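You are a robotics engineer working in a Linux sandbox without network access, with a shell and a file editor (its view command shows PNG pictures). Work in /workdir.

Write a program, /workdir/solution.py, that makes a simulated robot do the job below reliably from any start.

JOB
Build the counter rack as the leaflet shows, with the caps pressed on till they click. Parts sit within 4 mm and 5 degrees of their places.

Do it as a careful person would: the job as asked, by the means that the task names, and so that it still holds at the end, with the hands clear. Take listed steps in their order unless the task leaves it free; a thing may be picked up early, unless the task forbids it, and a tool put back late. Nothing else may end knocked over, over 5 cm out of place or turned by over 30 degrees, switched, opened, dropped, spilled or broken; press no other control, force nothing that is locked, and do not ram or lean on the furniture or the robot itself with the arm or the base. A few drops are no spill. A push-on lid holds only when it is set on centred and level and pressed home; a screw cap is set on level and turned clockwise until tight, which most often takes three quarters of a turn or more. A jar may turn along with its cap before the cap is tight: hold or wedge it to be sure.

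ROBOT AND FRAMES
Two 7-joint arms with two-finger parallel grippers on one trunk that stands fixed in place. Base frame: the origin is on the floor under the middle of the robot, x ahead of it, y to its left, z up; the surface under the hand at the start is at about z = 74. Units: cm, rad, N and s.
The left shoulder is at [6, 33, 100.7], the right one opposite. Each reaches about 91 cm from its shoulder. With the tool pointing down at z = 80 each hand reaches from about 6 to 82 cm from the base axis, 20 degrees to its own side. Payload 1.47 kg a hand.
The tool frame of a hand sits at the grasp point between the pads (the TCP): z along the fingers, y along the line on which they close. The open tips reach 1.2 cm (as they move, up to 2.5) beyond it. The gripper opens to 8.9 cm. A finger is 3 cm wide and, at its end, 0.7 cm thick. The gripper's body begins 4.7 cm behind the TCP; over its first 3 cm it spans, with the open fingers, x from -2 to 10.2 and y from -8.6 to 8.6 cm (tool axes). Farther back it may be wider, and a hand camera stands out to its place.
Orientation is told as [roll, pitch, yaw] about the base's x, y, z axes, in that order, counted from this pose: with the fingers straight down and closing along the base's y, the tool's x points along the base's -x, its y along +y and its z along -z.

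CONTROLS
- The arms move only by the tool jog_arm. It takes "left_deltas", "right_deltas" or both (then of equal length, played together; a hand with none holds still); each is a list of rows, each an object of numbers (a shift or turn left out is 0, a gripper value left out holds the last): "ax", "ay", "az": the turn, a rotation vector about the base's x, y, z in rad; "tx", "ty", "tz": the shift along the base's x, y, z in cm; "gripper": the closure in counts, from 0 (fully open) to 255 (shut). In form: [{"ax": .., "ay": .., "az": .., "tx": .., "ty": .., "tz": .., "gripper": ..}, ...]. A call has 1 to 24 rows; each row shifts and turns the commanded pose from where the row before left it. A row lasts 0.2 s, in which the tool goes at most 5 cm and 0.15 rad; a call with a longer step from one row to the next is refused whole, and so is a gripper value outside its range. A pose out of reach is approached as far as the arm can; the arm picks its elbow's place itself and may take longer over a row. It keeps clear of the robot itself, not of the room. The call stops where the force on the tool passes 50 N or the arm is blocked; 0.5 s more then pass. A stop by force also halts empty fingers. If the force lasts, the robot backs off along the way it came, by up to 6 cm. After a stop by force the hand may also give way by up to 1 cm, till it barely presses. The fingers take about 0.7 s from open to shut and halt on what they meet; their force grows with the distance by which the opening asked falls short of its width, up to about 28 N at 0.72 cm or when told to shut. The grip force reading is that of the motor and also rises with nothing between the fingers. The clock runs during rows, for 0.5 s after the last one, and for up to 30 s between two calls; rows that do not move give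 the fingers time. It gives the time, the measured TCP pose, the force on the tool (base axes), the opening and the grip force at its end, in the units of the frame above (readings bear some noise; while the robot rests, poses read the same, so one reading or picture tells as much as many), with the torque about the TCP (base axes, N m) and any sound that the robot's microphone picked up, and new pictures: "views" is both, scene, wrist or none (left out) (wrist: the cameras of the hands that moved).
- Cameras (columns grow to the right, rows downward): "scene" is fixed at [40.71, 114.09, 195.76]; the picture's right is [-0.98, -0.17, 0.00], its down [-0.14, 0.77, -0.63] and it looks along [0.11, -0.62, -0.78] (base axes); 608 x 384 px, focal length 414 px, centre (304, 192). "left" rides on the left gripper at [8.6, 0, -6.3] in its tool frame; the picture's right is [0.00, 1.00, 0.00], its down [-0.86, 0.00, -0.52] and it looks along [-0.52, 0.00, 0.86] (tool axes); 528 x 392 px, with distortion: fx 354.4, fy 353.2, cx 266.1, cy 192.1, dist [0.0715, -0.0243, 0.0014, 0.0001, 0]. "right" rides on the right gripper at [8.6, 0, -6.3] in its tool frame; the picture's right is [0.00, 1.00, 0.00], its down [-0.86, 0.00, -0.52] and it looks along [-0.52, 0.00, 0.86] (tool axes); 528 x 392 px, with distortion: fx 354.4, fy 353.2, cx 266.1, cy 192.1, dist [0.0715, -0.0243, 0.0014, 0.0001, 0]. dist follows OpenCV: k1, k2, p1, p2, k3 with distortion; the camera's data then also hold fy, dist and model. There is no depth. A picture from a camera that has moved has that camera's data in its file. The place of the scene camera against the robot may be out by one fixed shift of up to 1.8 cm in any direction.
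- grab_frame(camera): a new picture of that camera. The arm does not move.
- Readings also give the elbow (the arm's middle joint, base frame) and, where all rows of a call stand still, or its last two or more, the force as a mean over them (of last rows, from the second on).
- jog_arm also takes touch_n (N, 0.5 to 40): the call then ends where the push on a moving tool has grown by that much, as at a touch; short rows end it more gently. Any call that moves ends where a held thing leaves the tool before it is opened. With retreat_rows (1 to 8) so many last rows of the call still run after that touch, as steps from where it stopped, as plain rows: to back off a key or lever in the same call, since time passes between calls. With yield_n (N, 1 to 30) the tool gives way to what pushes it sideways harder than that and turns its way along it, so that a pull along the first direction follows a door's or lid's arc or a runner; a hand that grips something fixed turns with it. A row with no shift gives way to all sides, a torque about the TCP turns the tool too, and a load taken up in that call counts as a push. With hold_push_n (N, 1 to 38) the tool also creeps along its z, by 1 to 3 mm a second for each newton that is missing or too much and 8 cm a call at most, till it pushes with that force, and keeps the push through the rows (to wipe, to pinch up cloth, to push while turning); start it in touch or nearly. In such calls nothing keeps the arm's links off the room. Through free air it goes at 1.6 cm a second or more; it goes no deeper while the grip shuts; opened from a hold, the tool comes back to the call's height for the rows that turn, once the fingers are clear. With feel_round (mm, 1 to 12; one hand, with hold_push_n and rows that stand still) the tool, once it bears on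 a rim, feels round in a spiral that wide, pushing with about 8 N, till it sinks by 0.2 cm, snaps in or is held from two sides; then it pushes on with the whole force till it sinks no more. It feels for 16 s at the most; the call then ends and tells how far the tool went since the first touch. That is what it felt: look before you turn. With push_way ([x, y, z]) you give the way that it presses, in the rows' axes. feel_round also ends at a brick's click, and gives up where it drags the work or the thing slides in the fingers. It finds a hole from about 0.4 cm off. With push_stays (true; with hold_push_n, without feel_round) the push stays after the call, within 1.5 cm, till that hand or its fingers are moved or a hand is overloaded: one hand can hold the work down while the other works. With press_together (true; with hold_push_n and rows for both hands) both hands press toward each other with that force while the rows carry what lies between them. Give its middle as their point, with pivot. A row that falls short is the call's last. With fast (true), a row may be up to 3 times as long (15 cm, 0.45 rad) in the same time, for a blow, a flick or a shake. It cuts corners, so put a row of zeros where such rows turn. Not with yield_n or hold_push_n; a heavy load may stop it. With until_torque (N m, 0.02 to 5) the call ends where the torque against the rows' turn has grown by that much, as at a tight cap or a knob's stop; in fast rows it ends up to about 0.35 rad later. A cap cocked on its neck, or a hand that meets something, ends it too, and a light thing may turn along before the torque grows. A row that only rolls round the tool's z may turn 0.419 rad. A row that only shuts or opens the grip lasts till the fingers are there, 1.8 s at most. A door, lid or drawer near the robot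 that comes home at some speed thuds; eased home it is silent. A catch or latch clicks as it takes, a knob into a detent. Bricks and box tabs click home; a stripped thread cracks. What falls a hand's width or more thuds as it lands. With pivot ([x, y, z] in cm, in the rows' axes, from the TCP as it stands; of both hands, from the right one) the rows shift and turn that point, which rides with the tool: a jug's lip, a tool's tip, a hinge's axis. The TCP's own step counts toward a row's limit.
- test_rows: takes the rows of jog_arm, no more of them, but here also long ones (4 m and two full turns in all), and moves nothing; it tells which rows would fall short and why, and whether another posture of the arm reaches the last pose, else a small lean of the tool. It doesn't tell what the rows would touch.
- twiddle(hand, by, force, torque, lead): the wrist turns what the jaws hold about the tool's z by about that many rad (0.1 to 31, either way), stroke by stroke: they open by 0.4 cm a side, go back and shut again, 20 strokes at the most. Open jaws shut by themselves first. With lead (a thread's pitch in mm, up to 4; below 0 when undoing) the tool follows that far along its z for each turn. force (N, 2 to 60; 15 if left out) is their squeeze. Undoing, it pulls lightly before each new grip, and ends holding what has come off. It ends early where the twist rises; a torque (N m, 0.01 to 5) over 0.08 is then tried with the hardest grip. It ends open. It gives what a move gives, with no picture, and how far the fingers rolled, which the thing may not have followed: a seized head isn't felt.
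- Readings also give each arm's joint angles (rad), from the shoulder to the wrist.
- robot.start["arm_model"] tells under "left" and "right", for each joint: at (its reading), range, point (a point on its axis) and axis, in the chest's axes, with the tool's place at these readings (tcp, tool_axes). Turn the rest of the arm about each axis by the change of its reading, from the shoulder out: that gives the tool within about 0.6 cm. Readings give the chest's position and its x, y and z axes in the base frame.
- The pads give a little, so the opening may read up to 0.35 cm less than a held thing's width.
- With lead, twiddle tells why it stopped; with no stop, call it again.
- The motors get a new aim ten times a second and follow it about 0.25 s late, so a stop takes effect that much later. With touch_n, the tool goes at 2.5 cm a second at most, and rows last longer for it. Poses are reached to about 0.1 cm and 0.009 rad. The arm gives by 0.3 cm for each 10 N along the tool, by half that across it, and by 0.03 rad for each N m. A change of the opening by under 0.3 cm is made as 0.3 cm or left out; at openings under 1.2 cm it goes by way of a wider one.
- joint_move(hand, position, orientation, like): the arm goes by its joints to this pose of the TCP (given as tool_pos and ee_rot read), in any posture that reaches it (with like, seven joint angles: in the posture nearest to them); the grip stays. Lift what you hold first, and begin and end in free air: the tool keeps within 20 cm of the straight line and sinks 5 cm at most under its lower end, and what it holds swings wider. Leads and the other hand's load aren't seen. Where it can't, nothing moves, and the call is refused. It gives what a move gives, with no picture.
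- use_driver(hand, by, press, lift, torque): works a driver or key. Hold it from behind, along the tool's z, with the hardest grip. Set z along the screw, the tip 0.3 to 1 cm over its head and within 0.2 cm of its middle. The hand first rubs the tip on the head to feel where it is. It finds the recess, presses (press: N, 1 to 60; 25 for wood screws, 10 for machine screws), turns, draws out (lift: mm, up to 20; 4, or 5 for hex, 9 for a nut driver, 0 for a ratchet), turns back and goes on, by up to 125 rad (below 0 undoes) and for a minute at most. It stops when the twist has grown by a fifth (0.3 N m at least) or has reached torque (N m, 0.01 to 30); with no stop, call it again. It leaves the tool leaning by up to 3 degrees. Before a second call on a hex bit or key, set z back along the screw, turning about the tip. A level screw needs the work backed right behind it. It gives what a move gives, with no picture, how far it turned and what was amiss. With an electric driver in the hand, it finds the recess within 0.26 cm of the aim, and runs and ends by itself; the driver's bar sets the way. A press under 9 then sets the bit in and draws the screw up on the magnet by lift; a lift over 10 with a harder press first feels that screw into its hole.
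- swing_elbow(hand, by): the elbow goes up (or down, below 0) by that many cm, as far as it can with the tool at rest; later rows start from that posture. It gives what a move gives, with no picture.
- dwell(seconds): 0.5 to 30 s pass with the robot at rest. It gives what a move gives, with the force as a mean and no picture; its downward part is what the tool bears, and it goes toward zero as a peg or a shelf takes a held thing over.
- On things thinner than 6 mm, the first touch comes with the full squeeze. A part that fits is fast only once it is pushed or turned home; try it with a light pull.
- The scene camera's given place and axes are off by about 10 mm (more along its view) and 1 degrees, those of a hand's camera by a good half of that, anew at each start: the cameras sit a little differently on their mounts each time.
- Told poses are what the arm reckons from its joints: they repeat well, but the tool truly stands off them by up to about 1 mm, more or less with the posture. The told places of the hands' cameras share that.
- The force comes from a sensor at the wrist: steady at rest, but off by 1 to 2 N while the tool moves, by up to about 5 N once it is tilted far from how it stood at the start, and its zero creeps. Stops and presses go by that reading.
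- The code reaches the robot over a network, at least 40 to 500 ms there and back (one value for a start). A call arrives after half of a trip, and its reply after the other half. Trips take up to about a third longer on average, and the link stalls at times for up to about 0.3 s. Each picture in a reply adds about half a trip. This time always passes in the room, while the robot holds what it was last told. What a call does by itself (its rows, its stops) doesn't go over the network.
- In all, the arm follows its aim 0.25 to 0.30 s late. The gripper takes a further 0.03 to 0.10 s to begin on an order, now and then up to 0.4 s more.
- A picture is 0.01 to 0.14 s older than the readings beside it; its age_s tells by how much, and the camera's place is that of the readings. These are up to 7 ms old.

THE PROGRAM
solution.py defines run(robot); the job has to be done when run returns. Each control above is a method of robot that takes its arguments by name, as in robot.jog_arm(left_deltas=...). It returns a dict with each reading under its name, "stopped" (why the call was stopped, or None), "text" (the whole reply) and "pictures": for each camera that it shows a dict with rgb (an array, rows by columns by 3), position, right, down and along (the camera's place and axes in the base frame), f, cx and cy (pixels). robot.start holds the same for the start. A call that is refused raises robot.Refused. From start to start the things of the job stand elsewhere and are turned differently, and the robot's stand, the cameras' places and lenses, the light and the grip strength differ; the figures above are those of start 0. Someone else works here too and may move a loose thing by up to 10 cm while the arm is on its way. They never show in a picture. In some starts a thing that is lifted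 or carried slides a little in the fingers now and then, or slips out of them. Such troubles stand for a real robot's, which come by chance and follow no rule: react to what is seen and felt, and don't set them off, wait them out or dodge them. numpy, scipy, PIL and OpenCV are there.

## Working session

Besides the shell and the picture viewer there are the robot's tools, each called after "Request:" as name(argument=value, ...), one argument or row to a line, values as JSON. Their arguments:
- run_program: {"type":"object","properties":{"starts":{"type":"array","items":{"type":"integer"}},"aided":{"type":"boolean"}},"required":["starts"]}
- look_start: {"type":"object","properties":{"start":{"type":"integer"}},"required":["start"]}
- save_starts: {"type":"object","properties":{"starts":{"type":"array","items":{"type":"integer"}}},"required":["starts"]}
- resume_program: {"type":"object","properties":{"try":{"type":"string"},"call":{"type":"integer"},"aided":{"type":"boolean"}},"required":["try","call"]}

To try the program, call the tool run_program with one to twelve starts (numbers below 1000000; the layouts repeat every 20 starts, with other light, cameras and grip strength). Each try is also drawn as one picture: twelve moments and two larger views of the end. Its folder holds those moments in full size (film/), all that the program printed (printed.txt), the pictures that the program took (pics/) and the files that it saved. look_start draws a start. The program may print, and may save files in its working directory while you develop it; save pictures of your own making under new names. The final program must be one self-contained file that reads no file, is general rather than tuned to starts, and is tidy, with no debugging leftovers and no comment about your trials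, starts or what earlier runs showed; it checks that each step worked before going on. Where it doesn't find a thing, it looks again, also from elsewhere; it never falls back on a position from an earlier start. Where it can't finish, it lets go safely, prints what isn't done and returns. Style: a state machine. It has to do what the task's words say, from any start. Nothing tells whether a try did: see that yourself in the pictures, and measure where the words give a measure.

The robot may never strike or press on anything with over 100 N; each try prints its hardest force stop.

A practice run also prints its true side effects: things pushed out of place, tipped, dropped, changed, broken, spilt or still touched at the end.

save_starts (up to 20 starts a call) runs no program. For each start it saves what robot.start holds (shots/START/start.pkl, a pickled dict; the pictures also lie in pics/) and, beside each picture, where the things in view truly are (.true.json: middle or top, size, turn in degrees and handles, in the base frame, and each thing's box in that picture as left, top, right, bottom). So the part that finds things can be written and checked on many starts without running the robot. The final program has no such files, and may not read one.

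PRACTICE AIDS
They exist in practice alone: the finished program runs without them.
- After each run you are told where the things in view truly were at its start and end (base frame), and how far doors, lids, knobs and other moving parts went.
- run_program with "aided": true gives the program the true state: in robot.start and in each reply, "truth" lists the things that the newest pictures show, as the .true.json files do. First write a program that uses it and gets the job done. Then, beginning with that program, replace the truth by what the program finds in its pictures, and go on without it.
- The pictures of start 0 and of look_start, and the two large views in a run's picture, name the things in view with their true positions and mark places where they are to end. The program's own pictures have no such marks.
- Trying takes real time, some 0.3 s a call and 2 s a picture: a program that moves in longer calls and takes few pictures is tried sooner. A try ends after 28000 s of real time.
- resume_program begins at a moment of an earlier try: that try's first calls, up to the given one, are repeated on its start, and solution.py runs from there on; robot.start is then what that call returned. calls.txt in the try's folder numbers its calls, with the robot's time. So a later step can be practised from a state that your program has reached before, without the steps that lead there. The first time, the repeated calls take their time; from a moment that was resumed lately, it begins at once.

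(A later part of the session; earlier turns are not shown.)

View /workdir/tmp/a.png

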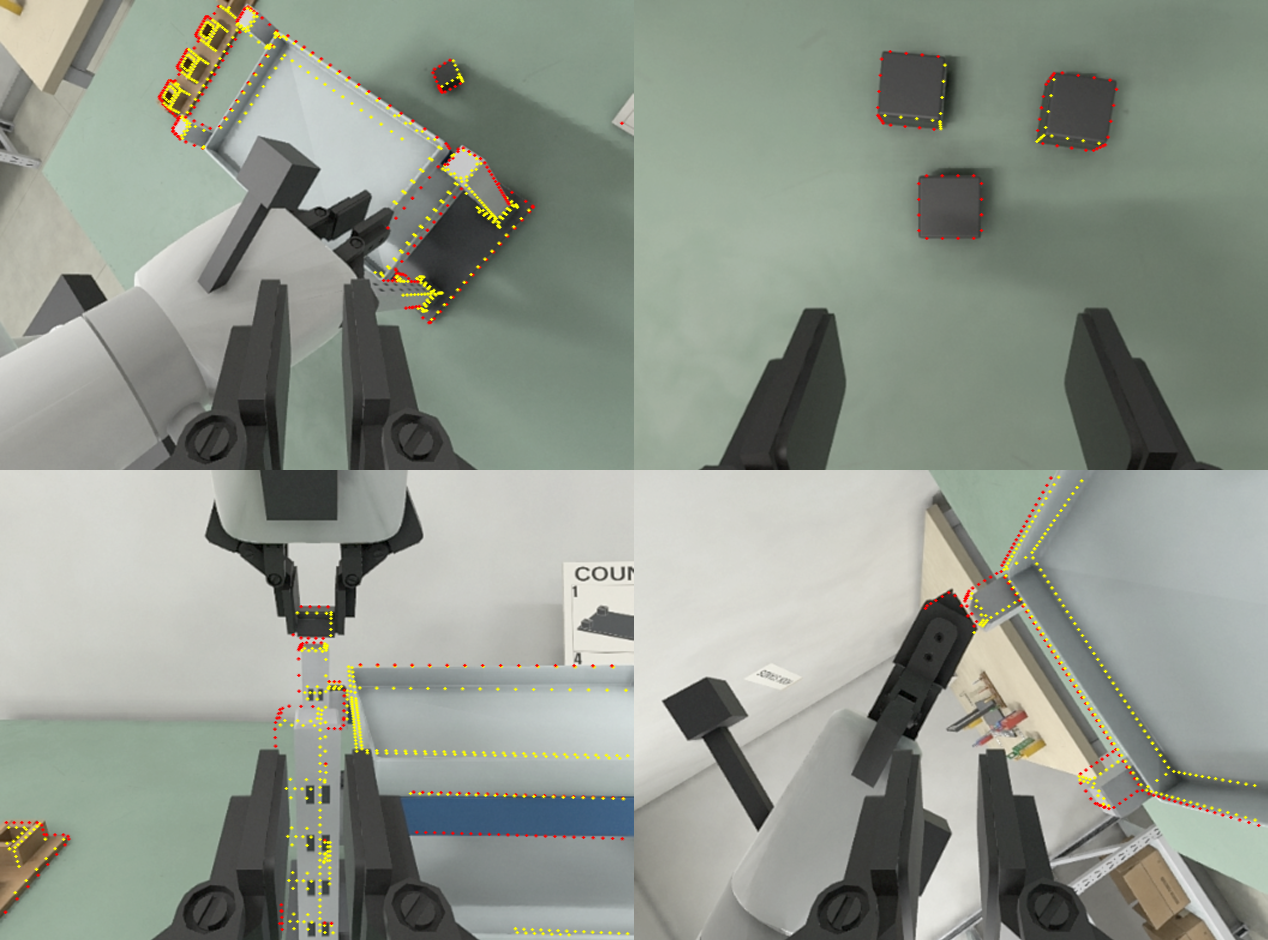

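```bash
cd /workdir && wc -l dev/src/*.py && cat dev/src/00_head.py dev/src/10_geometry.py dev/src/20_kinematics.py dev/src/30_parts.py dev/src/35_hand.py
```

```text
    15 dev/src/00_head.py
    91 dev/src/10_geometry.py
   111 dev/src/20_kinematics.py
   171 dev/src/30_parts.py
    26 dev/src/35_hand.py
   112 dev/src/40_camera.py
   177 dev/src/45_fit.py
   137 dev/src/50_collision.py
   208 dev/src/52_detect.py
   131 dev/src/55_motion.py
   262 dev/src/60_robot.py
    81 dev/src/62_grasps.py
   178 dev/src/64_places.py
   234 dev/src/66_routes.py
   248 dev/src/70_sight.py
   234 dev/src/72_skills.py
   297 dev/src/80_machine.py
  2713 total
"""Builds the counter rack: uprights, lower beams, lower deck, upper beams, upper deck, caps.

Lengths are in cm, angles in rad and poses are 4 x 4 matrices in the robot's base frame.
"""
import itertools
import math
from collections import namedtuple
from enum import Enum, auto
from functools import cache

import cv2
import numpy as np
from scipy.sparse.csgraph import dijkstra
from scipy.spatial.distance import cdist
from scipy.spatial.transform import Rotation
# --------------------------------------------------------------------------------------
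# Geometry
# --------------------------------------------------------------------------------------

X, Y, Z = np.eye(3)
DEG = math.pi / 180
TOOL_DOWN = np.diag([-1.0, 1.0, -1.0])


def norm(v):
    return np.sqrt(dot(v, v))


def dot(a, b):
    return np.einsum("...i,...i->...", a, b)


def cross(a, b):
    return np.stack([a[..., 1] * b[..., 2] - a[..., 2] * b[..., 1],
                     a[..., 2] * b[..., 0] - a[..., 0] * b[..., 2],
                     a[..., 0] * b[..., 1] - a[..., 1] * b[..., 0]], -1)


def unit(v):
    v = np.asarray(v, float)
    return v / np.maximum(norm(v), 1e-12)[..., None]


def wrap(angle):
    return (angle + math.pi) % (2 * math.pi) - math.pi


def turn(vector):
    """Rotation matrix of a rotation vector."""
    return Rotation.from_rotvec(vector).as_matrix()


def turn_vector(matrix):
    return Rotation.from_matrix(matrix).as_rotvec()


def pose(position=(0, 0, 0), rotation=np.eye(3)):
    position, rotation = np.asarray(position, float), np.asarray(rotation, float)
    out = np.zeros(np.broadcast_shapes(position.shape[:-1], rotation.shape[:-2]) + (4, 4))
    out[..., :3, :3], out[..., :3, 3], out[..., 3, 3] = rotation, position, 1
    return out


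def inverse(frame):
    back = np.swapaxes(frame[..., :3, :3], -1, -2)
    return pose(-(back @ frame[..., :3, 3:])[..., 0], back)


def apply(frame, points):
    return np.asarray(points, float) @ frame[:3, :3].T + frame[:3, 3]


def shifted(frame, shift):
    out = frame.copy()
    out[..., :3, 3] += shift
    return out


def turned(frame, vector, centre):
    """The frame after a turn about a point, both given in the base frame."""
    rotation = turn(vector)
    return pose(centre - rotation @ centre, rotation) @ frame


def difference(a, b):
    """Shift and rotation vector that take frame a to frame b."""
    return b[..., :3, 3] - a[..., :3, 3], turn_vector(b[..., :3, :3] @ np.swapaxes(a[..., :3, :3], -1, -2))


def between(a, b, share):
    shift, spin = difference(a, b)
    return pose(a[:3, 3] + share * shift, turn(share * spin) @ a[:3, :3])


def axes_from(approach, closing):
    """Tool rotation with z along the approach and y along the closing line."""
    approach, closing = np.broadcast_arrays(unit(approach), unit(closing))
    return np.stack([cross(closing, approach), closing, approach], -1)


def heading(angle):
    return np.stack([np.cos(angle), np.sin(angle), np.zeros_like(angle, float)], -1)


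def yaw_of(vector):
    return np.arctan2(vector[..., 1], vector[..., 0])
# --------------------------------------------------------------------------------------
# Arm kinematics
# --------------------------------------------------------------------------------------

def signed_angle(a, b, axis):
    return np.arctan2(dot(cross(a, b), axis), dot(a, b))


class Kinematics:
    """Forward and closed-form inverse kinematics of one arm, from the robot's own arm model."""

    def __init__(self, model, chest):
        self.zero = np.array(model["at"])
        self.low, self.high = np.array(model["range"]).T
        self.points = apply(chest, model["point"])
        self.axes = unit(np.array(model["axis"]) @ chest[:3, :3].T)
        tool_axes = Rotation.from_matrix(np.array(model["tool_axes"]).T).as_matrix()
        self.tool = chest @ pose(model["tcp"], tool_axes)
        self.skews = np.array([np.cross(np.eye(3), axis) for axis in self.axes])
        self.shoulder, elbow, wrist = self.points[[0, 3, 4]]
        self.upper, self.fore = norm(elbow - self.shoulder), norm(wrist - elbow)
        self.upper_lean = signed_angle(elbow - self.shoulder, self.axes[2], self.axes[3])
        self.fore_lean = signed_angle(wrist - elbow, self.axes[4], self.axes[3])
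        self.bend = np.sign(signed_angle(elbow - self.shoulder, wrist - elbow, self.axes[3]))
        self.wrist_in_tool = apply(inverse(self.tool), wrist)
        self.axes_in_tool = self.axes[5:] @ self.tool[:3, :3]
        self.offset = self.zero - self.angles_between(self.axes, self.tool[:3, 1])

    @staticmethod
    def angles_between(axes, closing):
        """Each joint's angle, up to a constant, from the axes on either side of it."""
        before = np.concatenate([np.broadcast_to(X, axes[..., :1, :].shape), axes[..., :-1, :]], -2)
        after = np.concatenate([axes[..., 1:, :], closing[..., None, :]], -2)
        return signed_angle(before, after, axes)

    def frames(self, joints):
        """Points on the seven axes, the axes and the tool pose for each row of joint angles."""
        change = np.atleast_2d(joints) - self.zero
        count = len(change)
        sines, versines = np.sin(change)[..., None, None], 1 - np.cos(change)[..., None, None]
        steps = np.eye(3) + sines * self.skews + versines * (self.skews @ self.skews)
        points, axes = np.empty((count, 7, 3)), np.empty((count, 7, 3))
        rotation, point = np.broadcast_to(np.eye(3), (count, 3, 3)), self.points[0]
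        links = np.diff(np.vstack([self.points, self.tool[:3, 3]]), axis=0)
        for k in range(7):
            rotation = rotation @ steps[:, k]
            points[:, k], axes[:, k] = point, rotation @ self.axes[k]
            point = point + rotation @ links[k]
        return points, axes, pose(point, rotation @ self.tool[:3, :3])

    def forward(self, joints):
        return self.frames(joints)[2][0]

    def solve(self, tools, samples=60, margin=0.12):
        """All postures for the tool poses, sampled over the last joint: (pose index, joints)."""
        tools = tools.reshape(-1, 4, 4)
        last = np.linspace(self.low[6] + margin, self.high[6] - margin, samples)
        back = turn(np.outer(self.zero[6] - last, self.axes_in_tool[1]))
        rotations = tools[:, :3, :3]
        spans = (np.einsum("nij,kj->nki", rotations, back @ self.wrist_in_tool)
                 + (tools[:, :3, 3] - self.shoulder)[:, None])
        lengths = norm(spans)
        index, sample = np.nonzero((lengths < self.upper + self.fore - 0.02) & (lengths > 15))
        length = lengths[index, sample]
        line = spans[index, sample] / length[:, None]
        axis6 = np.einsum("nij,nj->ni", rotations[index], (back @ self.axes_in_tool[0])[sample])
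        spread = self.upper ** 2 - self.fore ** 2
        upper = self.upper_lean - self.bend * np.arccos((length ** 2 + spread) / (2 * length * self.upper))
        fore = self.fore_lean + self.bend * np.arccos((length ** 2 - spread) / (2 * length * self.fore))
        along = dot(axis6, line)
        share = -along / (np.tan(fore) * np.sqrt(np.maximum(1 - along ** 2, 1e-9)))
        keep = np.tile(np.nonzero(np.abs(share) < 1)[0], 4)
        index, line, axis6, upper, fore, share = (v[keep] for v in (index, line, axis6, upper, fore, share))
        swivel, flip = np.repeat([[1, 1], [1, -1], [-1, 1], [-1, -1]], len(keep) // 4, 0).T
        across = unit(axis6 - along[keep, None] * line)
        side = share[:, None] * across + (swivel * np.sqrt(1 - share ** 2))[:, None] * cross(line, across)
        axes = np.empty((len(keep), 7, 3))
        axes[:, 0] = self.axes[0]
        axes[:, 2] = np.cos(upper)[:, None] * line + np.sin(upper)[:, None] * side
        axes[:, 1] = flip[:, None] * unit(cross(axes[:, 0], axes[:, 2]))
        axes[:, 3] = cross(line, side)
        axes[:, 4] = np.cos(fore)[:, None] * line + np.sin(fore)[:, None] * side
        axes[:, 5] = axis6
        axes[:, 6] = rotations[index] @ self.axes_in_tool[1]
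        middle = (self.low + self.high) / 2
        joints = middle + wrap(self.angles_between(axes, rotations[index, :, 1]) + self.offset - middle)
        good = self.slack(joints) > margin - 1e-3
        return index[good], joints[good]

    def slack(self, joints):
        """Distance to the nearest joint limit."""
        return np.minimum(joints - self.low, self.high - joints).min(-1)

    def jacobian(self, joints, reach=30.0):
        """Tool poses and Jacobians, with shifts counted in units of the given reach."""
        points, axes, tools = self.frames(joints)
        linear = cross(axes, tools[:, None, :3, 3] - points) / reach
        return tools, np.concatenate([linear, axes], -1).transpose(0, 2, 1)

    def follow(self, joints, tools, rounds=3, reach=30.0):
        """The nearest postures that reach the tool poses, and by how much each falls short."""
        joints = np.array(joints, float, ndmin=2)
        for k in range(rounds + 1):
            now, jacobian = self.jacobian(joints, reach)
            shift, spin = difference(now, tools)
            error = np.concatenate([shift / reach, spin], -1)
            if k == rounds:
                return joints, norm(error) * reach
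            transposed = jacobian.transpose(0, 2, 1)
            step = (transposed @ np.linalg.solve(jacobian @ transposed + 2e-4 * np.eye(6), error[..., None]))[..., 0]
            joints = joints + step / np.maximum(1, np.abs(step).max(-1, keepdims=True) / 0.4)
# --------------------------------------------------------------------------------------
# The parts, as unions of boxes
# --------------------------------------------------------------------------------------

TABLE = 74.0
BLUE, DARK, WOOD, LIGHT, COOL = range(5)
CORNERS = np.array(list(itertools.product((-1.0, 1.0), repeat=3)))


def span(x, y, z):
    """A box from its extent along each axis: a (low, high) pair, or a width about zero."""
    return [(-v / 2, v / 2) if np.isscalar(v) else (min(v), max(v)) for v in (x, y, z)]


def walls(outer, inner, z, centre=(0.0, 0.0)):
    """Four boxes round a rectangular opening."""
    (ox, oy), (ix, iy) = np.broadcast_to(outer, 2) / 2, np.broadcast_to(inner, 2) / 2
    boxes = [span((s * ix, s * ox), 2 * oy, z) for s in (-1, 1)] + [span(2 * ix, (s * iy, s * oy), z) for s in (-1, 1)]
    return list(np.array(boxes) + np.array([*centre, 0.0])[:, None])


def box_corners(boxes):
    return boxes.mean(2)[:, None] + CORNERS * np.diff(boxes)[:, None, :, 0] / 2


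def box_edges(box):
    """Points along each edge, the normals of its two faces and, for points meant for near views alone, their spacing."""
    for axis, sides in itertools.product(range(3), np.ndindex(2, 2)):
        length = box[axis, 1] - box[axis, 0]
        if length > 0.45:
            count = 3 * int(np.clip(round(2.2 * math.sqrt(length) + 0.3 * length), 2, 18))
            line, faces = np.empty((count, 3)), np.zeros((2, 3))
            line[:, axis] = box[axis, 0] + length * (np.arange(count) + 0.5) / count
            for k, side in enumerate(sides):
                other = (axis + 1 + k) % 3
                line[:, other], faces[k, other] = box[other, side], 2 * side - 1
            yield line, faces, np.where(np.arange(count) % 3 == 1, np.inf, length / count)


def quarter_turns(*axes_and_counts):
    """Rotations by so many quarter turns about each axis."""
    return [turn(axis * count * math.pi / 2) for axis, counts in axes_and_counts for count in counts]


class Shape:
    """Boxes to look at, coarser boxes to keep clear of, and sample points on the edges.

    Turns in symmetry leave the shape as it is; turns in alike leave it much the same to look at.
    """

    def __init__(self, name, colour, boxes, hull=None, bevel=0.0, slots=(), hollow=None, symmetry=(), alike=()):
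        self.name, self.colour, self.bevel = name, colour, bevel
        self.boxes = np.array(boxes, float)
        self.hull = self.boxes if hull is None else np.array(hull, float)
        self.bounds = np.stack([self.boxes[:, :, 0].min(0), self.boxes[:, :, 1].max(0)], -1)
        self.middle = Z * self.bounds[2].mean()
        self.corners = box_corners(self.hull).reshape(-1, 3)
        self.symmetry, self.alike = ([pose(self.middle - rotation @ self.middle, rotation) for rotation in (np.eye(3), *turns)]
                                     for turns in (symmetry, alike))
        samples = [*self.edge_samples(), *self.crease_samples(hollow), *self.slot_samples(slots)]
        self.points, self.normals, self.owner, self.spacing = (np.array(column) for column in zip(*samples))
        self.printed = self.owner < 0
        self.tangents = cross(self.normals[:, 0], self.normals[:, 1])

    def contains(self, points):
        inside = (points[:, None] > self.boxes[..., 0]) & (points[:, None] < self.boxes[..., 1])
        return inside.all(2).any(1)

    def edge_samples(self):
        """Points on the outward edges of the union, with the normals of the two faces there."""
        for number, box in enumerate(self.boxes):
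            for line, faces, spacings in box_edges(box):
                probes = [faces[0] + faces[1], faces[0] - faces[1], faces[1] - faces[0]]
                for k in np.nonzero(~np.any([self.contains(line + 0.02 * probe) for probe in probes], 0))[0]:
                    yield line[k], faces, number, spacings[k]

    @staticmethod
    def crease_samples(hollow):
        """Points on the inward edges of a hollow that is open at the top."""
        for line, faces, spacings in box_edges(np.array(hollow)) if hollow else ():
            if faces[:, 2].max() < 1:
                yield from ((point, -faces, 0, spacing) for point, spacing in zip(line, spacings))

    def resting(self, frame, height):
        """The frame, raised or lowered until the shape's lowest corner is at the height."""
        return shifted(frame, Z * (height - apply(frame, self.corners)[:, 2].min()))

    @staticmethod
    def slot_samples(slots):
        """Points round the dark slots, with the face's normal and the way out of the slot."""
        for centre, way in itertools.product(slots, (X, -X, Z, -Z)):
            yield centre + way * (0.2, 0, 0.5), np.array([Y * np.sign(centre[1]), way]), -1, np.inf


HALF_TURNS = quarter_turns((Z, [2]))

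PLATE, SOCKET_TOP = 1.2, 3.8
SOCKETS = [(x, y) for x in (-13.5, 13.5) for y in (-6.5, 6.5)]
PLINTH = Shape(
    "plinth", DARK,
    [span(32, 18, (0, PLATE))]
    + [b for s in SOCKETS for b in walls(2.9, 2.1, (PLATE, 3.55), s) + walls(2.9, 2.5, (3.55, SOCKET_TOP), s)],
    hull=[span(32, 18, (0, PLATE))] + [span((x - 1.45, x + 1.45), (y - 1.45, y + 1.45), (PLATE, SOCKET_TOP))
                                       for x, y in SOCKETS],
    bevel=0.04, symmetry=HALF_TURNS)

POST, POST_HEIGHT = 2.0, 21.5
POCKET_FLOORS, POCKET_DEPTH = (5.1, 15.6), 2.8
UPRIGHT = Shape(
    "upright", LIGHT,
    [span(POST, POST, (0, POST_HEIGHT - 0.15)), span(1.7, 1.7, (POST_HEIGHT - 0.15, POST_HEIGHT))]
    + [span((1, 2.4), 0.86, (z - 0.5, z)) for z in POCKET_FLOORS]
    + [span((1, 2.4), (s * 0.43, s * 0.84), (z - 0.5, z + 2.55)) for z in POCKET_FLOORS for s in (-1, 1)]
    + [span((1, 2.2), (s * 0.68, s * 0.84), (z + 2.55, z + POCKET_DEPTH)) for z in POCKET_FLOORS for s in (-1, 1)],
    hull=[span(POST, POST, (0, POST_HEIGHT))] + [span((1, 2.4), 1.7, (z - 0.5, z + POCKET_DEPTH)) for z in POCKET_FLOORS],
    slots=[np.array([x, y, 4.6 + 2.7 * k]) for x in (-0.37, 0.37) for y in (-1, 1) for k in range(6)],
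    alike=quarter_turns((Z, [1, 2, 3]), (X, [2]), (Y, [2]), (unit(X + Y), [2]), (unit(X - Y), [2])))

TONGUE_DROP, BEAM_TOP = 0.9, 1.1
BEAM = Shape(
    "beam", BLUE,
    [span(21.95, 1.4, 2 * BEAM_TOP)] + [span((s * 10.975, s * 12.4), 0.8, (-TONGUE_DROP, BEAM_TOP)) for s in (-1, 1)],
    bevel=0.04, symmetry=HALF_TURNS, alike=quarter_turns((X, [1, 2, 3])))

RIB, DECK_TOP = 0.7, 2.8
DECK_TRAY = [span(21.6, 14.4, (RIB, RIB + 0.3))] + walls((21.6, 14.4), (21.0, 13.8), (RIB + 0.3, DECK_TOP))
DECK = Shape(
    "deck", COOL, DECK_TRAY + [span(20, (s * 5.25, s * 5.65), (0, RIB)) for s in (-1, 1)],
    hull=DECK_TRAY + [span(20, 11.3, (0, RIB))], hollow=span(21.0, 13.8, (RIB + 0.3, DECK_TOP)), bevel=0.12,
    symmetry=HALF_TURNS, alike=quarter_turns((X, [2])))

CAP_WIDTH, CAP_HEIGHT, CAP_DEPTH = 2.7, 1.8, 1.3
CAP = Shape(
    "cap", DARK,
    [span(CAP_WIDTH, CAP_WIDTH, (CAP_DEPTH, CAP_HEIGHT))] + walls(CAP_WIDTH, 2.1, (0, CAP_DEPTH)),
    hull=[span(CAP_WIDTH, CAP_WIDTH, (0, CAP_HEIGHT))], bevel=0.08,
    symmetry=quarter_turns((Z, [1, 2, 3])), alike=quarter_turns((X, [1, 2, 3]), (Y, [1, 3])))
CAP_FLIP = pose(CAP_HEIGHT * Z, turn(math.pi * X))

HOLDER_CUPS = (-9.6, -3.2, 3.2, 9.6)
HOLDER = Shape(
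    "holder", WOOD,
    [span(25, 7, (0, 0.7))] + [b for x in HOLDER_CUPS for b in walls(3.8, 2.3, (0.7, 3), (x, 0))],
    hull=[span(25, 7, (0, 0.7))] + [span((x - 1.9, x + 1.9), 3.8, (0.7, 3)) for x in HOLDER_CUPS], symmetry=HALF_TURNS)

LEAFLET_LEAN = turn(-54 * DEG * Y)
LEAFLET = Shape(
    "leaflet", LIGHT, [span(12, 42, 0.3)],
    hull=[span((-6, 27), 42.4, 0.3), span((1, 9), 42.4, (-8, 0)), span((9, 27), 42.4, (-12, 0))])

BAR = Shape("bar", LIGHT, [span(POST, POST, (0, POST_HEIGHT))])


class Part:
    """A thing in the room, where it is believed to be."""

    def __init__(self, shape, frame, done=False):
        self.shape, self.frame, self.done = shape, frame, done

    @property
    def level(self):
        """Whether it rests squarely on the table."""
        return np.abs(self.frame[2, :3]).max() > 0.99999 and abs(apply(self.frame, self.shape.corners)[:, 2].min() - TABLE) < 0.01

    @property
    def centre(self):
        return apply(self.frame, self.shape.middle)

    @property
    def blocker(self):
        return self.frame, self.shape.hull
# --------------------------------------------------------------------------------------
# The hand, as boxes in the tool frame
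# --------------------------------------------------------------------------------------

FULL_OPENING = 8.89
CAMERA = pose((8.6, 0, -6.3), np.stack([Y, cross(unit((-0.5175, 0, 0.8557)), Y), unit((-0.5175, 0, 0.8557))], 1))
PALM = np.array([span((-2.4, 2.8), 10.5, (-8.0, -4.6)), span((-3.8, 3.8), 10.5, (-18.0, -8.0)),
                 span((-5.9, -3.3), 3.6, (-13.2, -8.3)), span((7.3, 11.2), 2.8, (-10.9, -6.2)),
                 span((3.6, 7.6), 1.2, (-13.5, -9.3))])


def tip_reach(opening):
    """How far the finger tips stand beyond the grasp point."""
    return math.sqrt(5.5 ** 2 - (opening / 2 - 0.9) ** 2) - 3.0


def finger_boxes(opening, widest=None):
    """Tips, fingers and knuckles, over the whole travel between two openings."""
    widest = opening if widest is None else widest
    inner, outer = opening / 2, widest / 2
    far, near = tip_reach(opening), tip_reach(widest)
    elbow = 0.65 * widest / FULL_OPENING
    pieces = [(2.0, 0.72, (near - 0.8, far)), (2.9, 1.05, (near - 1.5, far - 0.5)),
              (3.2, 1.45, (near - 4.2, far - 1.3)), (2.9, 2.7, (near - 5.6, far - 3.9)),
              (2.0, 5.2 - 1.3 * elbow, (near - 7.6 - 4.6 * elbow, far - 5.3))]
    return np.array([span(width, (s * inner, s * (outer + thick)), z) for width, thick, z in pieces for s in (-1, 1)])
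```

```bash
cd /workdir && cat dev/src/50_collision.py dev/src/55_motion.py dev/src/60_robot.py
```

```text
# --------------------------------------------------------------------------------------
# Distances between the robot and the things round it
# --------------------------------------------------------------------------------------

FAR = 4.0
Solid = namedtuple("Solid", "centres axes halves")


def solid(frame, boxes):
    """Boxes given in a frame, as centres, axes and half sizes in the parent frame."""
    return Solid(apply(frame, boxes.mean(2)), np.broadcast_to(frame[:3, :3], (len(boxes), 3, 3)),
                 np.diff(boxes)[..., 0] / 2)


def merged(solids):
    return Solid(*(np.concatenate(column) for column in zip(solid(pose(), np.zeros((0, 3, 2))), *solids)))


def grown(boxes, margin):
    return boxes + (-margin, margin)


def point_gaps(points, things):
    """Distance from each point to each box."""
    local = points @ things.axes.transpose(1, 0, 2).reshape(3, -1) - np.einsum("mi,mij->mj", things.centres, things.axes).ravel()
    return norm(np.maximum(np.abs(local) - things.halves.ravel(), 0).reshape(len(points), len(things.halves), 3))


def near(things, points, reach):
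    """The boxes that may come within reach of the points."""
    extent = np.einsum("mij,mj->mi", np.abs(things.axes), things.halves) + reach
    keep = ((things.centres + extent > points.min(0)) & (things.centres - extent < points.max(0))).all(1)
    return Solid(*(column[keep] for column in things))


def box_gaps(a, b):
    """Separation of boxes, pair by pair, along the best of their fifteen axes."""
    relative = a.axes.transpose(0, 2, 1) @ b.axes
    size = np.abs(relative)
    offset = np.einsum("nij,ni->nj", a.axes, b.centres - a.centres)
    gap = np.maximum((np.abs(offset) - a.halves - np.einsum("nij,nj->ni", size, b.halves)).max(1),
                     (np.abs(np.einsum("nij,ni->nj", relative, offset)) - b.halves
                      - np.einsum("nij,ni->nj", size, a.halves)).max(1))
    one, two = [1, 2, 0], [2, 0, 1]
    apart = (np.abs(offset[:, two, None] * relative[:, one] - offset[:, one, None] * relative[:, two])
             - a.halves[:, one, None] * size[:, two] - a.halves[:, two, None] * size[:, one]
             - b.halves[:, None, one] * size[:, :, two] - b.halves[:, None, two] * size[:, :, one])
    length = np.sqrt(np.maximum(1 - size ** 2, 1e-9))
    return np.maximum(gap, np.where(length > 0.02, apart / length, -FAR).max((1, 2)))


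def table_gaps(frames, body):
    """For each frame, how high over the table it carries the body's lowest corner."""
    depth = dot(np.abs(np.einsum("nj,bjk->nbk", frames[:, 2, :3], body.axes)), body.halves)
    return (frames[:, 2, :3] @ body.centres.T - depth).min(1) + frames[:, 2, 3] - TABLE


def body_gaps(frames, body, things):
    """For each frame, the least distance from the body's boxes, carried by it, to the things."""
    if len(frames) > 200 or not len(frames):
        return np.concatenate([np.zeros(0), *(body_gaps(frames[k:k + 200], body, things) for k in range(0, len(frames), 200))])
    centres = np.einsum("nij,bj->nbi", frames[:, :3, :3], body.centres) + frames[:, None, :3, 3]
    gaps, radii = np.full(len(frames), FAR), norm(body.halves)
    things = near(things, centres.reshape(-1, 3), radii.max() + FAR)
    if len(things.centres):
        rough = point_gaps(centres.reshape(-1, 3), things).reshape(len(frames), len(radii), -1)
        limit = np.minimum(gaps, (rough - body.halves.min(1)[:, None]).min((1, 2)))
        n, b, m = np.nonzero(rough - radii[:, None] < np.maximum(limit, 0)[:, None, None])
        own = Solid(centres[n, b], frames[n, :3, :3] @ body.axes[b], body.halves[b])
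        np.minimum.at(gaps, n, box_gaps(own, Solid(*(column[m] for column in things))))
    return gaps


def hand_boxes(opening, widest=None):
    return np.vstack([grown(PALM, 0.25), finger_boxes(opening, widest)])


def hand_solid(opening, widest=None):
    return solid(pose(), hand_boxes(opening, widest))


LINK_RADII = np.array([10.0, 7.5, 7.0, 7.0, 7.0, 7.0, 7.0, 6.3, 5.5, 5.0, 4.6, 4.8, 5.0, 5.2, 4.4, 4.4, 4.6, 5.2])
MOVING_BALLS, FORE_BALLS, BODY_BALLS = slice(2, None), slice(9, None), slice(0, 12)


def link_balls(points, axes, tools):
    """Centres of balls that enclose the arm from the shoulder to the gripper's flange."""
    shoulder, elbow, wrist, hinge = points[:, 0], points[:, 3], points[:, 4], axes[:, 5]
    upper = axes[:, 2] * dot(axes[:, 2], elbow - shoulder)[:, None]
    fore = axes[:, 4] * dot(axes[:, 4], wrist - elbow)[:, None]
    tcp, approach = tools[:, :3, 3], tools[:, :3, 2]
    return np.stack([shoulder, shoulder + 0.3 * upper, shoulder + 0.55 * upper, shoulder + 0.8 * upper,
                     elbow + 4 * axes[:, 3], elbow - 4 * axes[:, 3], (elbow + wrist) / 2 - 0.41 * fore,
                     wrist - 0.72 * fore, wrist - 0.56 * fore, wrist - 0.41 * fore - 2 * hinge,
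                     wrist - 0.28 * fore - 5 * hinge, wrist - 0.14 * fore - 7 * hinge, wrist - 7 * hinge, wrist,
                     tcp - 18 * approach, tcp - 22 * approach, tcp - 26.5 * approach,
                     (wrist + tcp - 23.5 * approach) / 2], 1)


class Space:
    """The room as one arm meets it: the table, the things, the trunk and the other arm."""

    ARM_MARGIN = 0.7

    def __init__(self, kinematics, things, balls, radii):
        self.kinematics, self.things, self.balls, self.radii = kinematics, things, balls, radii

    def hand_gaps(self, tools, body):
        return np.minimum(body_gaps(tools, body, self.things), table_gaps(tools, body))

    def arm_gaps(self, joints, body):
        """Least distance of the arm from everything, and of the hand and its load from the robot."""
        gaps = [self.batch_gaps(joints[k:k + 200], body) for k in range(0, len(joints), 200)]
        return np.concatenate([np.zeros(0), *gaps])

    def batch_gaps(self, joints, body):
        points, axes, tools = self.kinematics.frames(joints)
        centres = link_balls(points, axes, tools)
        moving, radii = centres[:, MOVING_BALLS], LINK_RADII[MOVING_BALLS] + self.ARM_MARGIN
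        gaps = np.minimum(FAR, (moving[..., 2] - radii).min(1) - TABLE)
        things = near(self.things, moving.reshape(-1, 3), radii.max() + FAR)
        if len(things.centres):
            apart = point_gaps(moving.reshape(-1, 3), things).min(1).reshape(len(tools), -1)
            gaps = np.minimum(gaps, (apart - radii).min(1))
        apart = cdist(moving.reshape(-1, 3), self.balls) - self.radii
        gaps = np.minimum(gaps, (apart.min(1).reshape(len(tools), -1) - radii).min(1))
        folded = norm(centres[:, FORE_BALLS, None] - centres[:, None, :2]) - LINK_RADII[:2]
        gaps = np.minimum(gaps, (folded.min(2) - LINK_RADII[FORE_BALLS]).min(1))
        others = np.concatenate([np.broadcast_to(self.balls, (len(tools),) + self.balls.shape), centres[:, BODY_BALLS]], 1)
        local = (others - tools[:, None, :3, 3]) @ tools[:, :3, :3]
        reach = np.r_[self.radii, LINK_RADII[BODY_BALLS]]
        posture, ball = np.nonzero(norm(local) - reach < (norm(body.centres) + norm(body.halves)).max() + FAR)
        np.minimum.at(gaps, posture, point_gaps(local[posture, ball], body).min(1) - reach[ball])
        return gaps

    def gaps(self, joints, body):
        return np.minimum(self.arm_gaps(joints, body), self.hand_gaps(self.kinematics.frames(joints)[2], body))
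# --------------------------------------------------------------------------------------
# Postures and paths
# --------------------------------------------------------------------------------------

LEVERS = np.array([70.0, 70.0, 50.0, 50.0, 32.0, 32.0, 14.0])
JOINT_COSTS = np.array([0.35, 0.35, 0.3, 0.2, 0.25, 0.2, 0.12])
Reach = namedtuple("Reach", "costs joints")


def discomfort(kinematics, joints):
    """Cost of a posture: a low elbow, a stretched arm or a joint near its limit."""
    points = kinematics.frames(joints)[0]
    stretch = norm(points[:, 4] - points[:, 0]) - kinematics.upper - kinematics.fore
    return (0.04 * (kinematics.upper + points[:, 0, 2] - points[:, 3, 2]) + 1.2 * ramp(stretch, -3.0, 0.0)
            + 1.5 * (1 - ramp(kinematics.slack(joints), 0.1, 0.5)) + 0.3 * ramp(np.abs(joints[:, [0, 2]]), 1.5, 3.0).sum(1))


def best_of_each(index, costs, count):
    """Positions of the cheapest few entries for each value of the index."""
    order = np.lexsort((costs, index))
    order = order[np.isfinite(costs[order])]
    rank = np.arange(len(order)) - np.searchsorted(index[order], index[order])
    return order[rank < count]


def follow_paths(space, paths, anchor, body, joints):
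    """From the postures at the anchors of the paths: the least gap on the way, and the first posture."""
    kinematics, gaps = space.kinematics, np.full(len(joints), FAR)
    for steps in (range(anchor + 1, paths.shape[1]), range(anchor - 1, -1, -1)):
        now = joints
        for step in steps:
            before, (now, short) = now, kinematics.follow(now, paths[:, step], 4)
            failed = (short > 0.05) | (kinematics.slack(now) < 0.1) | (np.abs(now - before).max(1) > 0.9)
            gaps = np.where(failed, -FAR, np.minimum(gaps, space.arm_gaps(now, body)))
    return gaps, now


def reach_along(space, paths, body, present, wanted=None, anchor=-1):
    """For each path of tool poses, its cost and the posture to begin it in.

    The postures are sought at one pose of the path, the anchor, and followed to both of its ends.
    The cheapest are tried first and, where none of them will do, some of all the others.
    """
    kinematics, anchor = space.kinematics, anchor % paths.shape[1]
    wanted = np.arange(len(paths)) if wanted is None else np.nonzero(wanted)[0]
    result = Reach(np.full(len(paths), np.inf), np.zeros((len(paths), 7)))
    index, joints = kinematics.solve(paths[wanted, anchor], 48)
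    index, costs = wanted[index], discomfort(kinematics, joints) + np.abs(joints - present) @ JOINT_COSTS
    untried = np.ones(len(index), bool)
    for spread in (1.5, 30.0):
        untried &= np.isinf(result.costs[index])
        keep = best_of_each(index, np.where(untried, costs + spread * np.random.default_rng(0).random(len(costs)), np.inf), 10)
        untried[keep] = False
        gaps = space.arm_gaps(joints[keep], body)
        roomy = best_of_each(index[keep], np.where(gaps > 0.3, costs[keep] - 0.3 * gaps, np.inf), 3)
        keep, gaps = keep[roomy], gaps[roomy]
        if len(keep):
            on_the_way, first = follow_paths(space, paths[index[keep]], anchor, body, joints[keep])
            gaps = np.minimum(gaps, on_the_way)
            totals = np.where(gaps > 0.3, costs[keep] + 0.3 * (FAR - gaps), np.inf)
            best = best_of_each(index[keep], totals, 1)
            result.costs[index[keep[best]]], result.joints[index[keep[best]]] = totals[best], first[best]
    return result


def postures_between(a, b, spacing=2.5):
    return np.linspace(a, b, int(norm((b - a) * LEVERS) / spacing) + 2)


def find_path(space, body, start, goal, clearance, limits):
    """Postures that lead from start to goal by straight moves of the joints, or None.

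    The path keeps its clearance, except near an end that has less. The limits are the least x and
    the greatest distance to either side that the hand may have.
    """
    kinematics, ends, random = space.kinematics, np.array([start, goal]), np.random.default_rng(1)

    def room(joints):
        x, y = kinematics.frames(joints)[2][:, :2, 3].T
        return np.min([space.gaps(joints, body), x - limits[0], limits[1] - np.abs(y)], 0)

    at_ends = room(ends)

    def clear(joints):
        allowed = at_ends - 0.3 + 0.08 * cdist(joints * LEVERS, ends * LEVERS)
        return room(joints) >= np.minimum(clearance, allowed.min(1))

    def edge_clear(a, b):
        joints = postures_between(a, b)
        return clear(joints[::5]).all() and clear(joints).all()

    if edge_clear(start, goal):
        return [goal]
    nodes, known = ends, {(0, 1): False}
    for spread, stray in ((0.05, 0.0), (0.25, 0.0), (0.1, 8.0), (0.5, 4.0), (0.9, 0.0)):
        line = start + np.clip(random.uniform(-0.3, 1.3, (60, 1)), 0, 1) * (goal - start)
        lifts = random.uniform(0, 1, (60, 1)) * random.uniform((-12, -8, 4), (4, 8, 24), (60, 3)) + random.normal(0, stray, (60, 3))
        fresh = kinematics.follow(line, shifted(kinematics.frames(line)[2], lifts))[0] + random.normal(0, spread, (60, 7))
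        fresh = np.clip(fresh, kinematics.low + 0.15, kinematics.high - 0.15)
        nodes = np.vstack([nodes, fresh[clear(fresh)]])
        weights = cdist(nodes * LEVERS, nodes * LEVERS) + 25.0
        for (a, b), free in known.items():
            weights[a, b] = weights[b, a] = weights[a, b] if free else np.inf
        for _ in range(70):
            lengths, previous = dijkstra(weights, indices=1, return_predecessors=True)
            if not np.isfinite(lengths[0]):
                break
            route = [0]
            while route[-1] != 1:
                route.append(previous[route[-1]])
            for a, b in itertools.pairwise(route):
                edge = (min(a, b), max(a, b))
                if edge not in known:
                    known[edge] = edge_clear(nodes[a], nodes[b])
                if not known[edge]:
                    weights[a, b] = weights[b, a] = np.inf
                    break
            else:
                return list(nodes[route[1:]])
    return None


def short_moves(kinematics, start, goal, longest):
    """The straight move of the joints, cut into pieces that each keep the tool near its own line."""
    places = kinematics.frames(np.linspace(start, goal, 15))[2][:, :3, 3]
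    astray = norm(places - np.linspace(places[0], places[-1], 15)).max()
    sink = min(places[0, 2], places[-1, 2]) - places[:, 2].min()
    if astray < 12 and sink < 3 and np.abs(goal - start).max() < longest:
        return [goal]
    middle = (start + goal) / 2
    return short_moves(kinematics, start, middle, longest) + short_moves(kinematics, middle, goal, longest)
# --------------------------------------------------------------------------------------
# The robot and what it believes about the room
# --------------------------------------------------------------------------------------

ROW_KEYS = ("tx", "ty", "tz", "ax", "ay", "az")
IN_FRONT, OVER_TABLE = (18.0, 120.0), (33.0, 64.0)
BEHIND = np.array([span((-40, -9), 24, (60, 220)), span((-60, -24), 200, (60, 220))])
UNSEEN = np.array([span((24, 110), 220, (TABLE, 97.0)), span((82, 110), 220, (TABLE, 102.0))])


class Setback(Exception):
    """A step did not work; the state machine decides what to try next."""


class Refusal(Setback):
    """The robot would not carry out a call."""


class Lost(Exception):
    """A part is not where it was believed to be."""

    def __init__(self, part, why):
        super().__init__(f"the {part.shape.name} {why}")
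        self.part = part


class Arm:
    """One arm: its readings, its load and the calls that move it."""

    def __init__(self, cell, name, kinematics):
        self.cell, self.name, self.kinematics = cell, name, kinematics
        self.side = np.sign(kinematics.shoulder[1])
        self.camera = Camera()
        self.aim = pose()
        self.load = self.grip = self.pinch = None
        self.way_back = []

    def read(self, reply):
        rotation = Rotation.from_euler("xyz", reply[f"{self.name}_ee_rot"]).as_matrix() @ TOOL_DOWN
        self.tool = pose(reply[f"{self.name}_tool_pos"], rotation)
        self.joints = np.array(reply[f"{self.name}_joint angles"])
        self.force = np.array(reply[f"{self.name}_contact_force"])
        self.opening = float(np.clip(reply[f"{self.name}_opening"], 0, FULL_OPENING))
        shift, spin = difference(self.aim, self.tool)
        if norm(shift) > 0.4 or norm(spin) > 0.03:
            self.aim = self.tool
        if self.load:
            self.load.frame = self.tool @ self.grip

    def hold(self, part, frame):
        """Notes that the part is in the fingers, at this frame."""
        if self.load is not part:
            self.load, self.pinch = part, self.opening
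        self.grip, part.frame = inverse(self.tool) @ frame, frame

    @property
    def other(self):
        return next(arm for arm in self.cell.arms if arm is not self)

    @property
    def body(self):
        """The hand with its load, in the tool frame."""
        return merged([hand_solid(self.opening)] + ([solid(self.grip, self.load.shape.hull)] if self.load else []))

    @property
    def balls(self):
        return link_balls(*self.kinematics.frames(self.joints))[0]

    def play_rows(self, rows, **options):
        return self.cell.call("jog_arm", **{f"{self.name}_deltas": rows}, **options)

    def jog(self, target, touch=5.0, step=1.0):
        """Feels its way along a straight line; tells whether it got to the end without a touch."""
        start = self.aim
        shift, spin = difference(start, target)
        count = math.ceil(max(norm(shift) / step, norm(spin) / (0.04 * step)) - 0.01)
        for first in range(0, count, 24):
            rows = [dict(zip(ROW_KEYS, map(float, np.r_[shift, spin] / count)))] * min(24, count - first)
            self.aim = between(start, target, (first + len(rows)) / count)
            if self.play_rows(rows, touch_n=touch)["stopped"]:
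                self.aim = self.tool
                return False
        return True

    def press_down(self, force, **options):
        self.play_rows([{}] * 8, hold_push_n=force, push_way=[0.0, 0.0, -1.0], **options)
        self.aim = self.tool

    def advance(self, target):
        """Jogs one step further into a tight place, and notes the way back."""
        self.way_back.append(self.aim)
        return self.jog(target)

    def withdraw(self):
        """Goes back to free air by the way that has been noted."""
        while self.way_back:
            self.jog(self.way_back.pop(), touch=15.0, step=2.0)

    def set_opening(self, opening):
        self.play_rows([{"gripper": int(np.clip(round(255 * (1 - opening / FULL_OPENING)), 0, 255))}])

    def let_go(self, room):
        self.load = None
        self.set_opening(self.opening + room)

    def travel(self, goal):
        """Goes to a posture through free air."""
        if np.abs(goal - self.joints).max() < 0.02:
            return
        space, body = self.cell.space(self), self.body
        for clearance in (2.8, 1.2):
            path = find_path(space, body, self.joints, goal, clearance, OVER_TABLE if self.load else IN_FRONT)
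            if path:
                break
        else:
            raise Setback(f"there is no free path for the {self.name} arm")
        for posture in path:
            for piece in short_moves(self.kinematics, self.joints, posture, 1.5 if self.load else 2.6):
                self.move_joints(piece)

    def move_joints(self, posture):
        """One straight move of the joints; if it is refused, the same move in two halves."""
        tool = self.kinematics.forward(posture)
        angles = Rotation.from_matrix(tool[:3, :3] @ TOOL_DOWN).as_euler("xyz")
        try:
            reply = self.cell.call("joint_move", hand=self.name, position=tool[:3, 3].tolist(),
                                   orientation=angles.tolist(), like=posture.tolist())
        except Refusal:
            if np.abs(posture - self.joints).max() < 0.1:
                raise
            for half in ((self.joints + posture) / 2, posture):
                self.move_joints(half)
            return
        if reply["stopped"] or np.abs(self.joints - posture).max() > 0.35:
            raise Setback(f"the {self.name} arm did not get to its posture")
        self.aim = tool

    def look(self):
        picture = self.cell.call("grab_frame", camera=self.name)["pictures"][self.name]
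        return View(picture, self.camera, self.cell.robot_blockers(self))


class Cell:
    """The two arms and the things that they know of."""

    def __init__(self, robot):
        self.robot = robot
        chest = pose(robot.start["chest position"], np.array(robot.start["chest axes"]).T)
        self.arms = [Arm(self, name, Kinematics(robot.start["arm_model"][name], chest)) for name in ("left", "right")]
        self.columns = np.array([arm.kinematics.shoulder - k * 6 * Z for arm in self.arms for k in range(2, 5)])
        self.parts = []
        self.unseen = [UNSEEN]
        self.click_heard = False
        self.random = np.random.default_rng(0)
        for arm in self.arms:
            arm.read(robot.start)

    def call(self, control, **arguments):
        try:
            reply = getattr(self.robot, control)(**arguments)
        except self.robot.Refused as refusal:
            raise Refusal(f"{control} was refused: {refusal}") from None
        for arm in self.arms:
            if f"{arm.name}_tool_pos" in reply:
                arm.read(reply)
        self.click_heard |= any(sound in reply["text"] for sound in ("snap", "click"))
        for arm in self.arms:
            if arm.load and (arm.opening < 0.5 * arm.pinch or f"({arm.name} hand): the held thing left" in reply["text"]):
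                raise Lost(arm.load, "slipped out of the fingers")
        return reply

    @property
    def rack(self):
        """The parts that are in their places, beginning with the plinth."""
        return [part for part in self.parts if part.done]

    @property
    def free_arms(self):
        return [arm for arm in self.arms if not arm.load]

    def blockers(self, but=None):
        return [part.blocker for part in self.parts if part is not but]

    def space(self, arm, without=(), extra=(), postures=None):
        """What the arm has to keep clear of, with the other arm in the given postures or as it stands."""
        other = arm.other
        parts = [part for part in [*self.parts, *extra] if part is not arm.load and part not in without]
        solids = [solid(*part.blocker) for part in parts] + [solid(pose(), boxes) for boxes in (BEHIND, *self.unseen)]
        balls, radii = [self.columns, other.kinematics.shoulder], [np.full(len(self.columns), 6.5), LINK_RADII[:1]]
        for posture in [other.joints] if postures is None else postures:
            frames = other.kinematics.frames(posture)
            solids.append(solid(frames[2][0], hand_boxes(other.opening)))
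            if other.load and other.load not in without:
                solids.append(solid(frames[2][0] @ other.grip, other.load.shape.hull))
            balls.append(link_balls(*frames)[0])
            radii.append(LINK_RADII)
        return Space(arm.kinematics, merged(solids), np.vstack(balls), np.concatenate(radii))

    def robot_blockers(self, arm):
        """The parts of the robot that may hide something from the arm's camera."""
        cubes = arm.other.balls[:, :, None] + 0.85 * LINK_RADII[:, None, None] * (-1, 1)
        return [(arm.tool, grown(finger_boxes(arm.opening)[:8], 0.1)),
                (arm.other.tool, hand_boxes(arm.other.opening)), (pose(), cubes)]


def viewing_tools(eyes, targets, rolls, dip=0.0):
    """Tool poses that put the camera at each eye, looking at its target, for several rolls.

    With a dip, the target shows so far above the picture's middle, away from the fingers.
    """
    along = unit(np.atleast_2d(targets - eyes))[:, None]
    level = unit(cross(along, unit(Z + 0.01 * X)))
    angles = 2 * math.pi * np.arange(rolls)[:, None] / rolls
    right = np.cos(angles) * level + np.sin(angles) * cross(along, level)
    axes = np.stack([right, cross(along, right), np.broadcast_to(along, right.shape)], -1)
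    return (pose(np.atleast_2d(eyes)[:, None], axes @ turn(-dip * X)) @ inverse(CAMERA)).reshape(-1, 4, 4)


def go_to_best(arm, tools, costs=0.0, coming=()):
    """Takes the arm to the cheapest of the tool poses that it can get to; tells whether it did.

    It stays out of the postures that the other arm is coming to.
    """
    space, body = arm.cell.space(arm, postures=[arm.other.joints, *coming]), arm.body
    reach = reach_along(space, tools[:, None], body, arm.joints, space.hand_gaps(tools, body) > 2.5)
    total = reach.costs + costs
    for best in np.argsort(total)[:3]:
        if np.isfinite(total[best]):
            try:
                arm.travel(reach.joints[best])
                return True
            except Setback:
                continue
    return False


def park(arm, coming=()):
    """Takes the arm out of the other one's way."""
    random = arm.cell.random
    spots = random.uniform((34, 38, 108), (50, 58, 124), (24, 3)) * (1, arm.side, 1)
    rotations = turn(np.outer(random.uniform(-math.pi, math.pi, len(spots)), Z)) @ (arm.tool[:3, :3] if arm.load else TOOL_DOWN)
    go_to_best(arm, pose(spots, rotations), coming=coming)


def postures_along(arm, first, tools):
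    postures = [first]
    for tool in tools:
        postures.append(arm.kinematics.follow(postures[-1], tool[None], 6)[0][0])
    return postures


def go_to_start(arm, postures):
    """Takes the arm to the first of the postures, once the other arm has made room for all of them."""
    other = arm.other
    crossed = other.tool[1, 3] * other.side < -5.0
    if crossed or arm.cell.space(other, postures=postures).gaps(other.joints[None], other.body)[0] < 1.0:
        park(other, postures)
    try:
        arm.travel(postures[0])
    except Setback:
        park(other, postures)
        arm.travel(postures[0])
```

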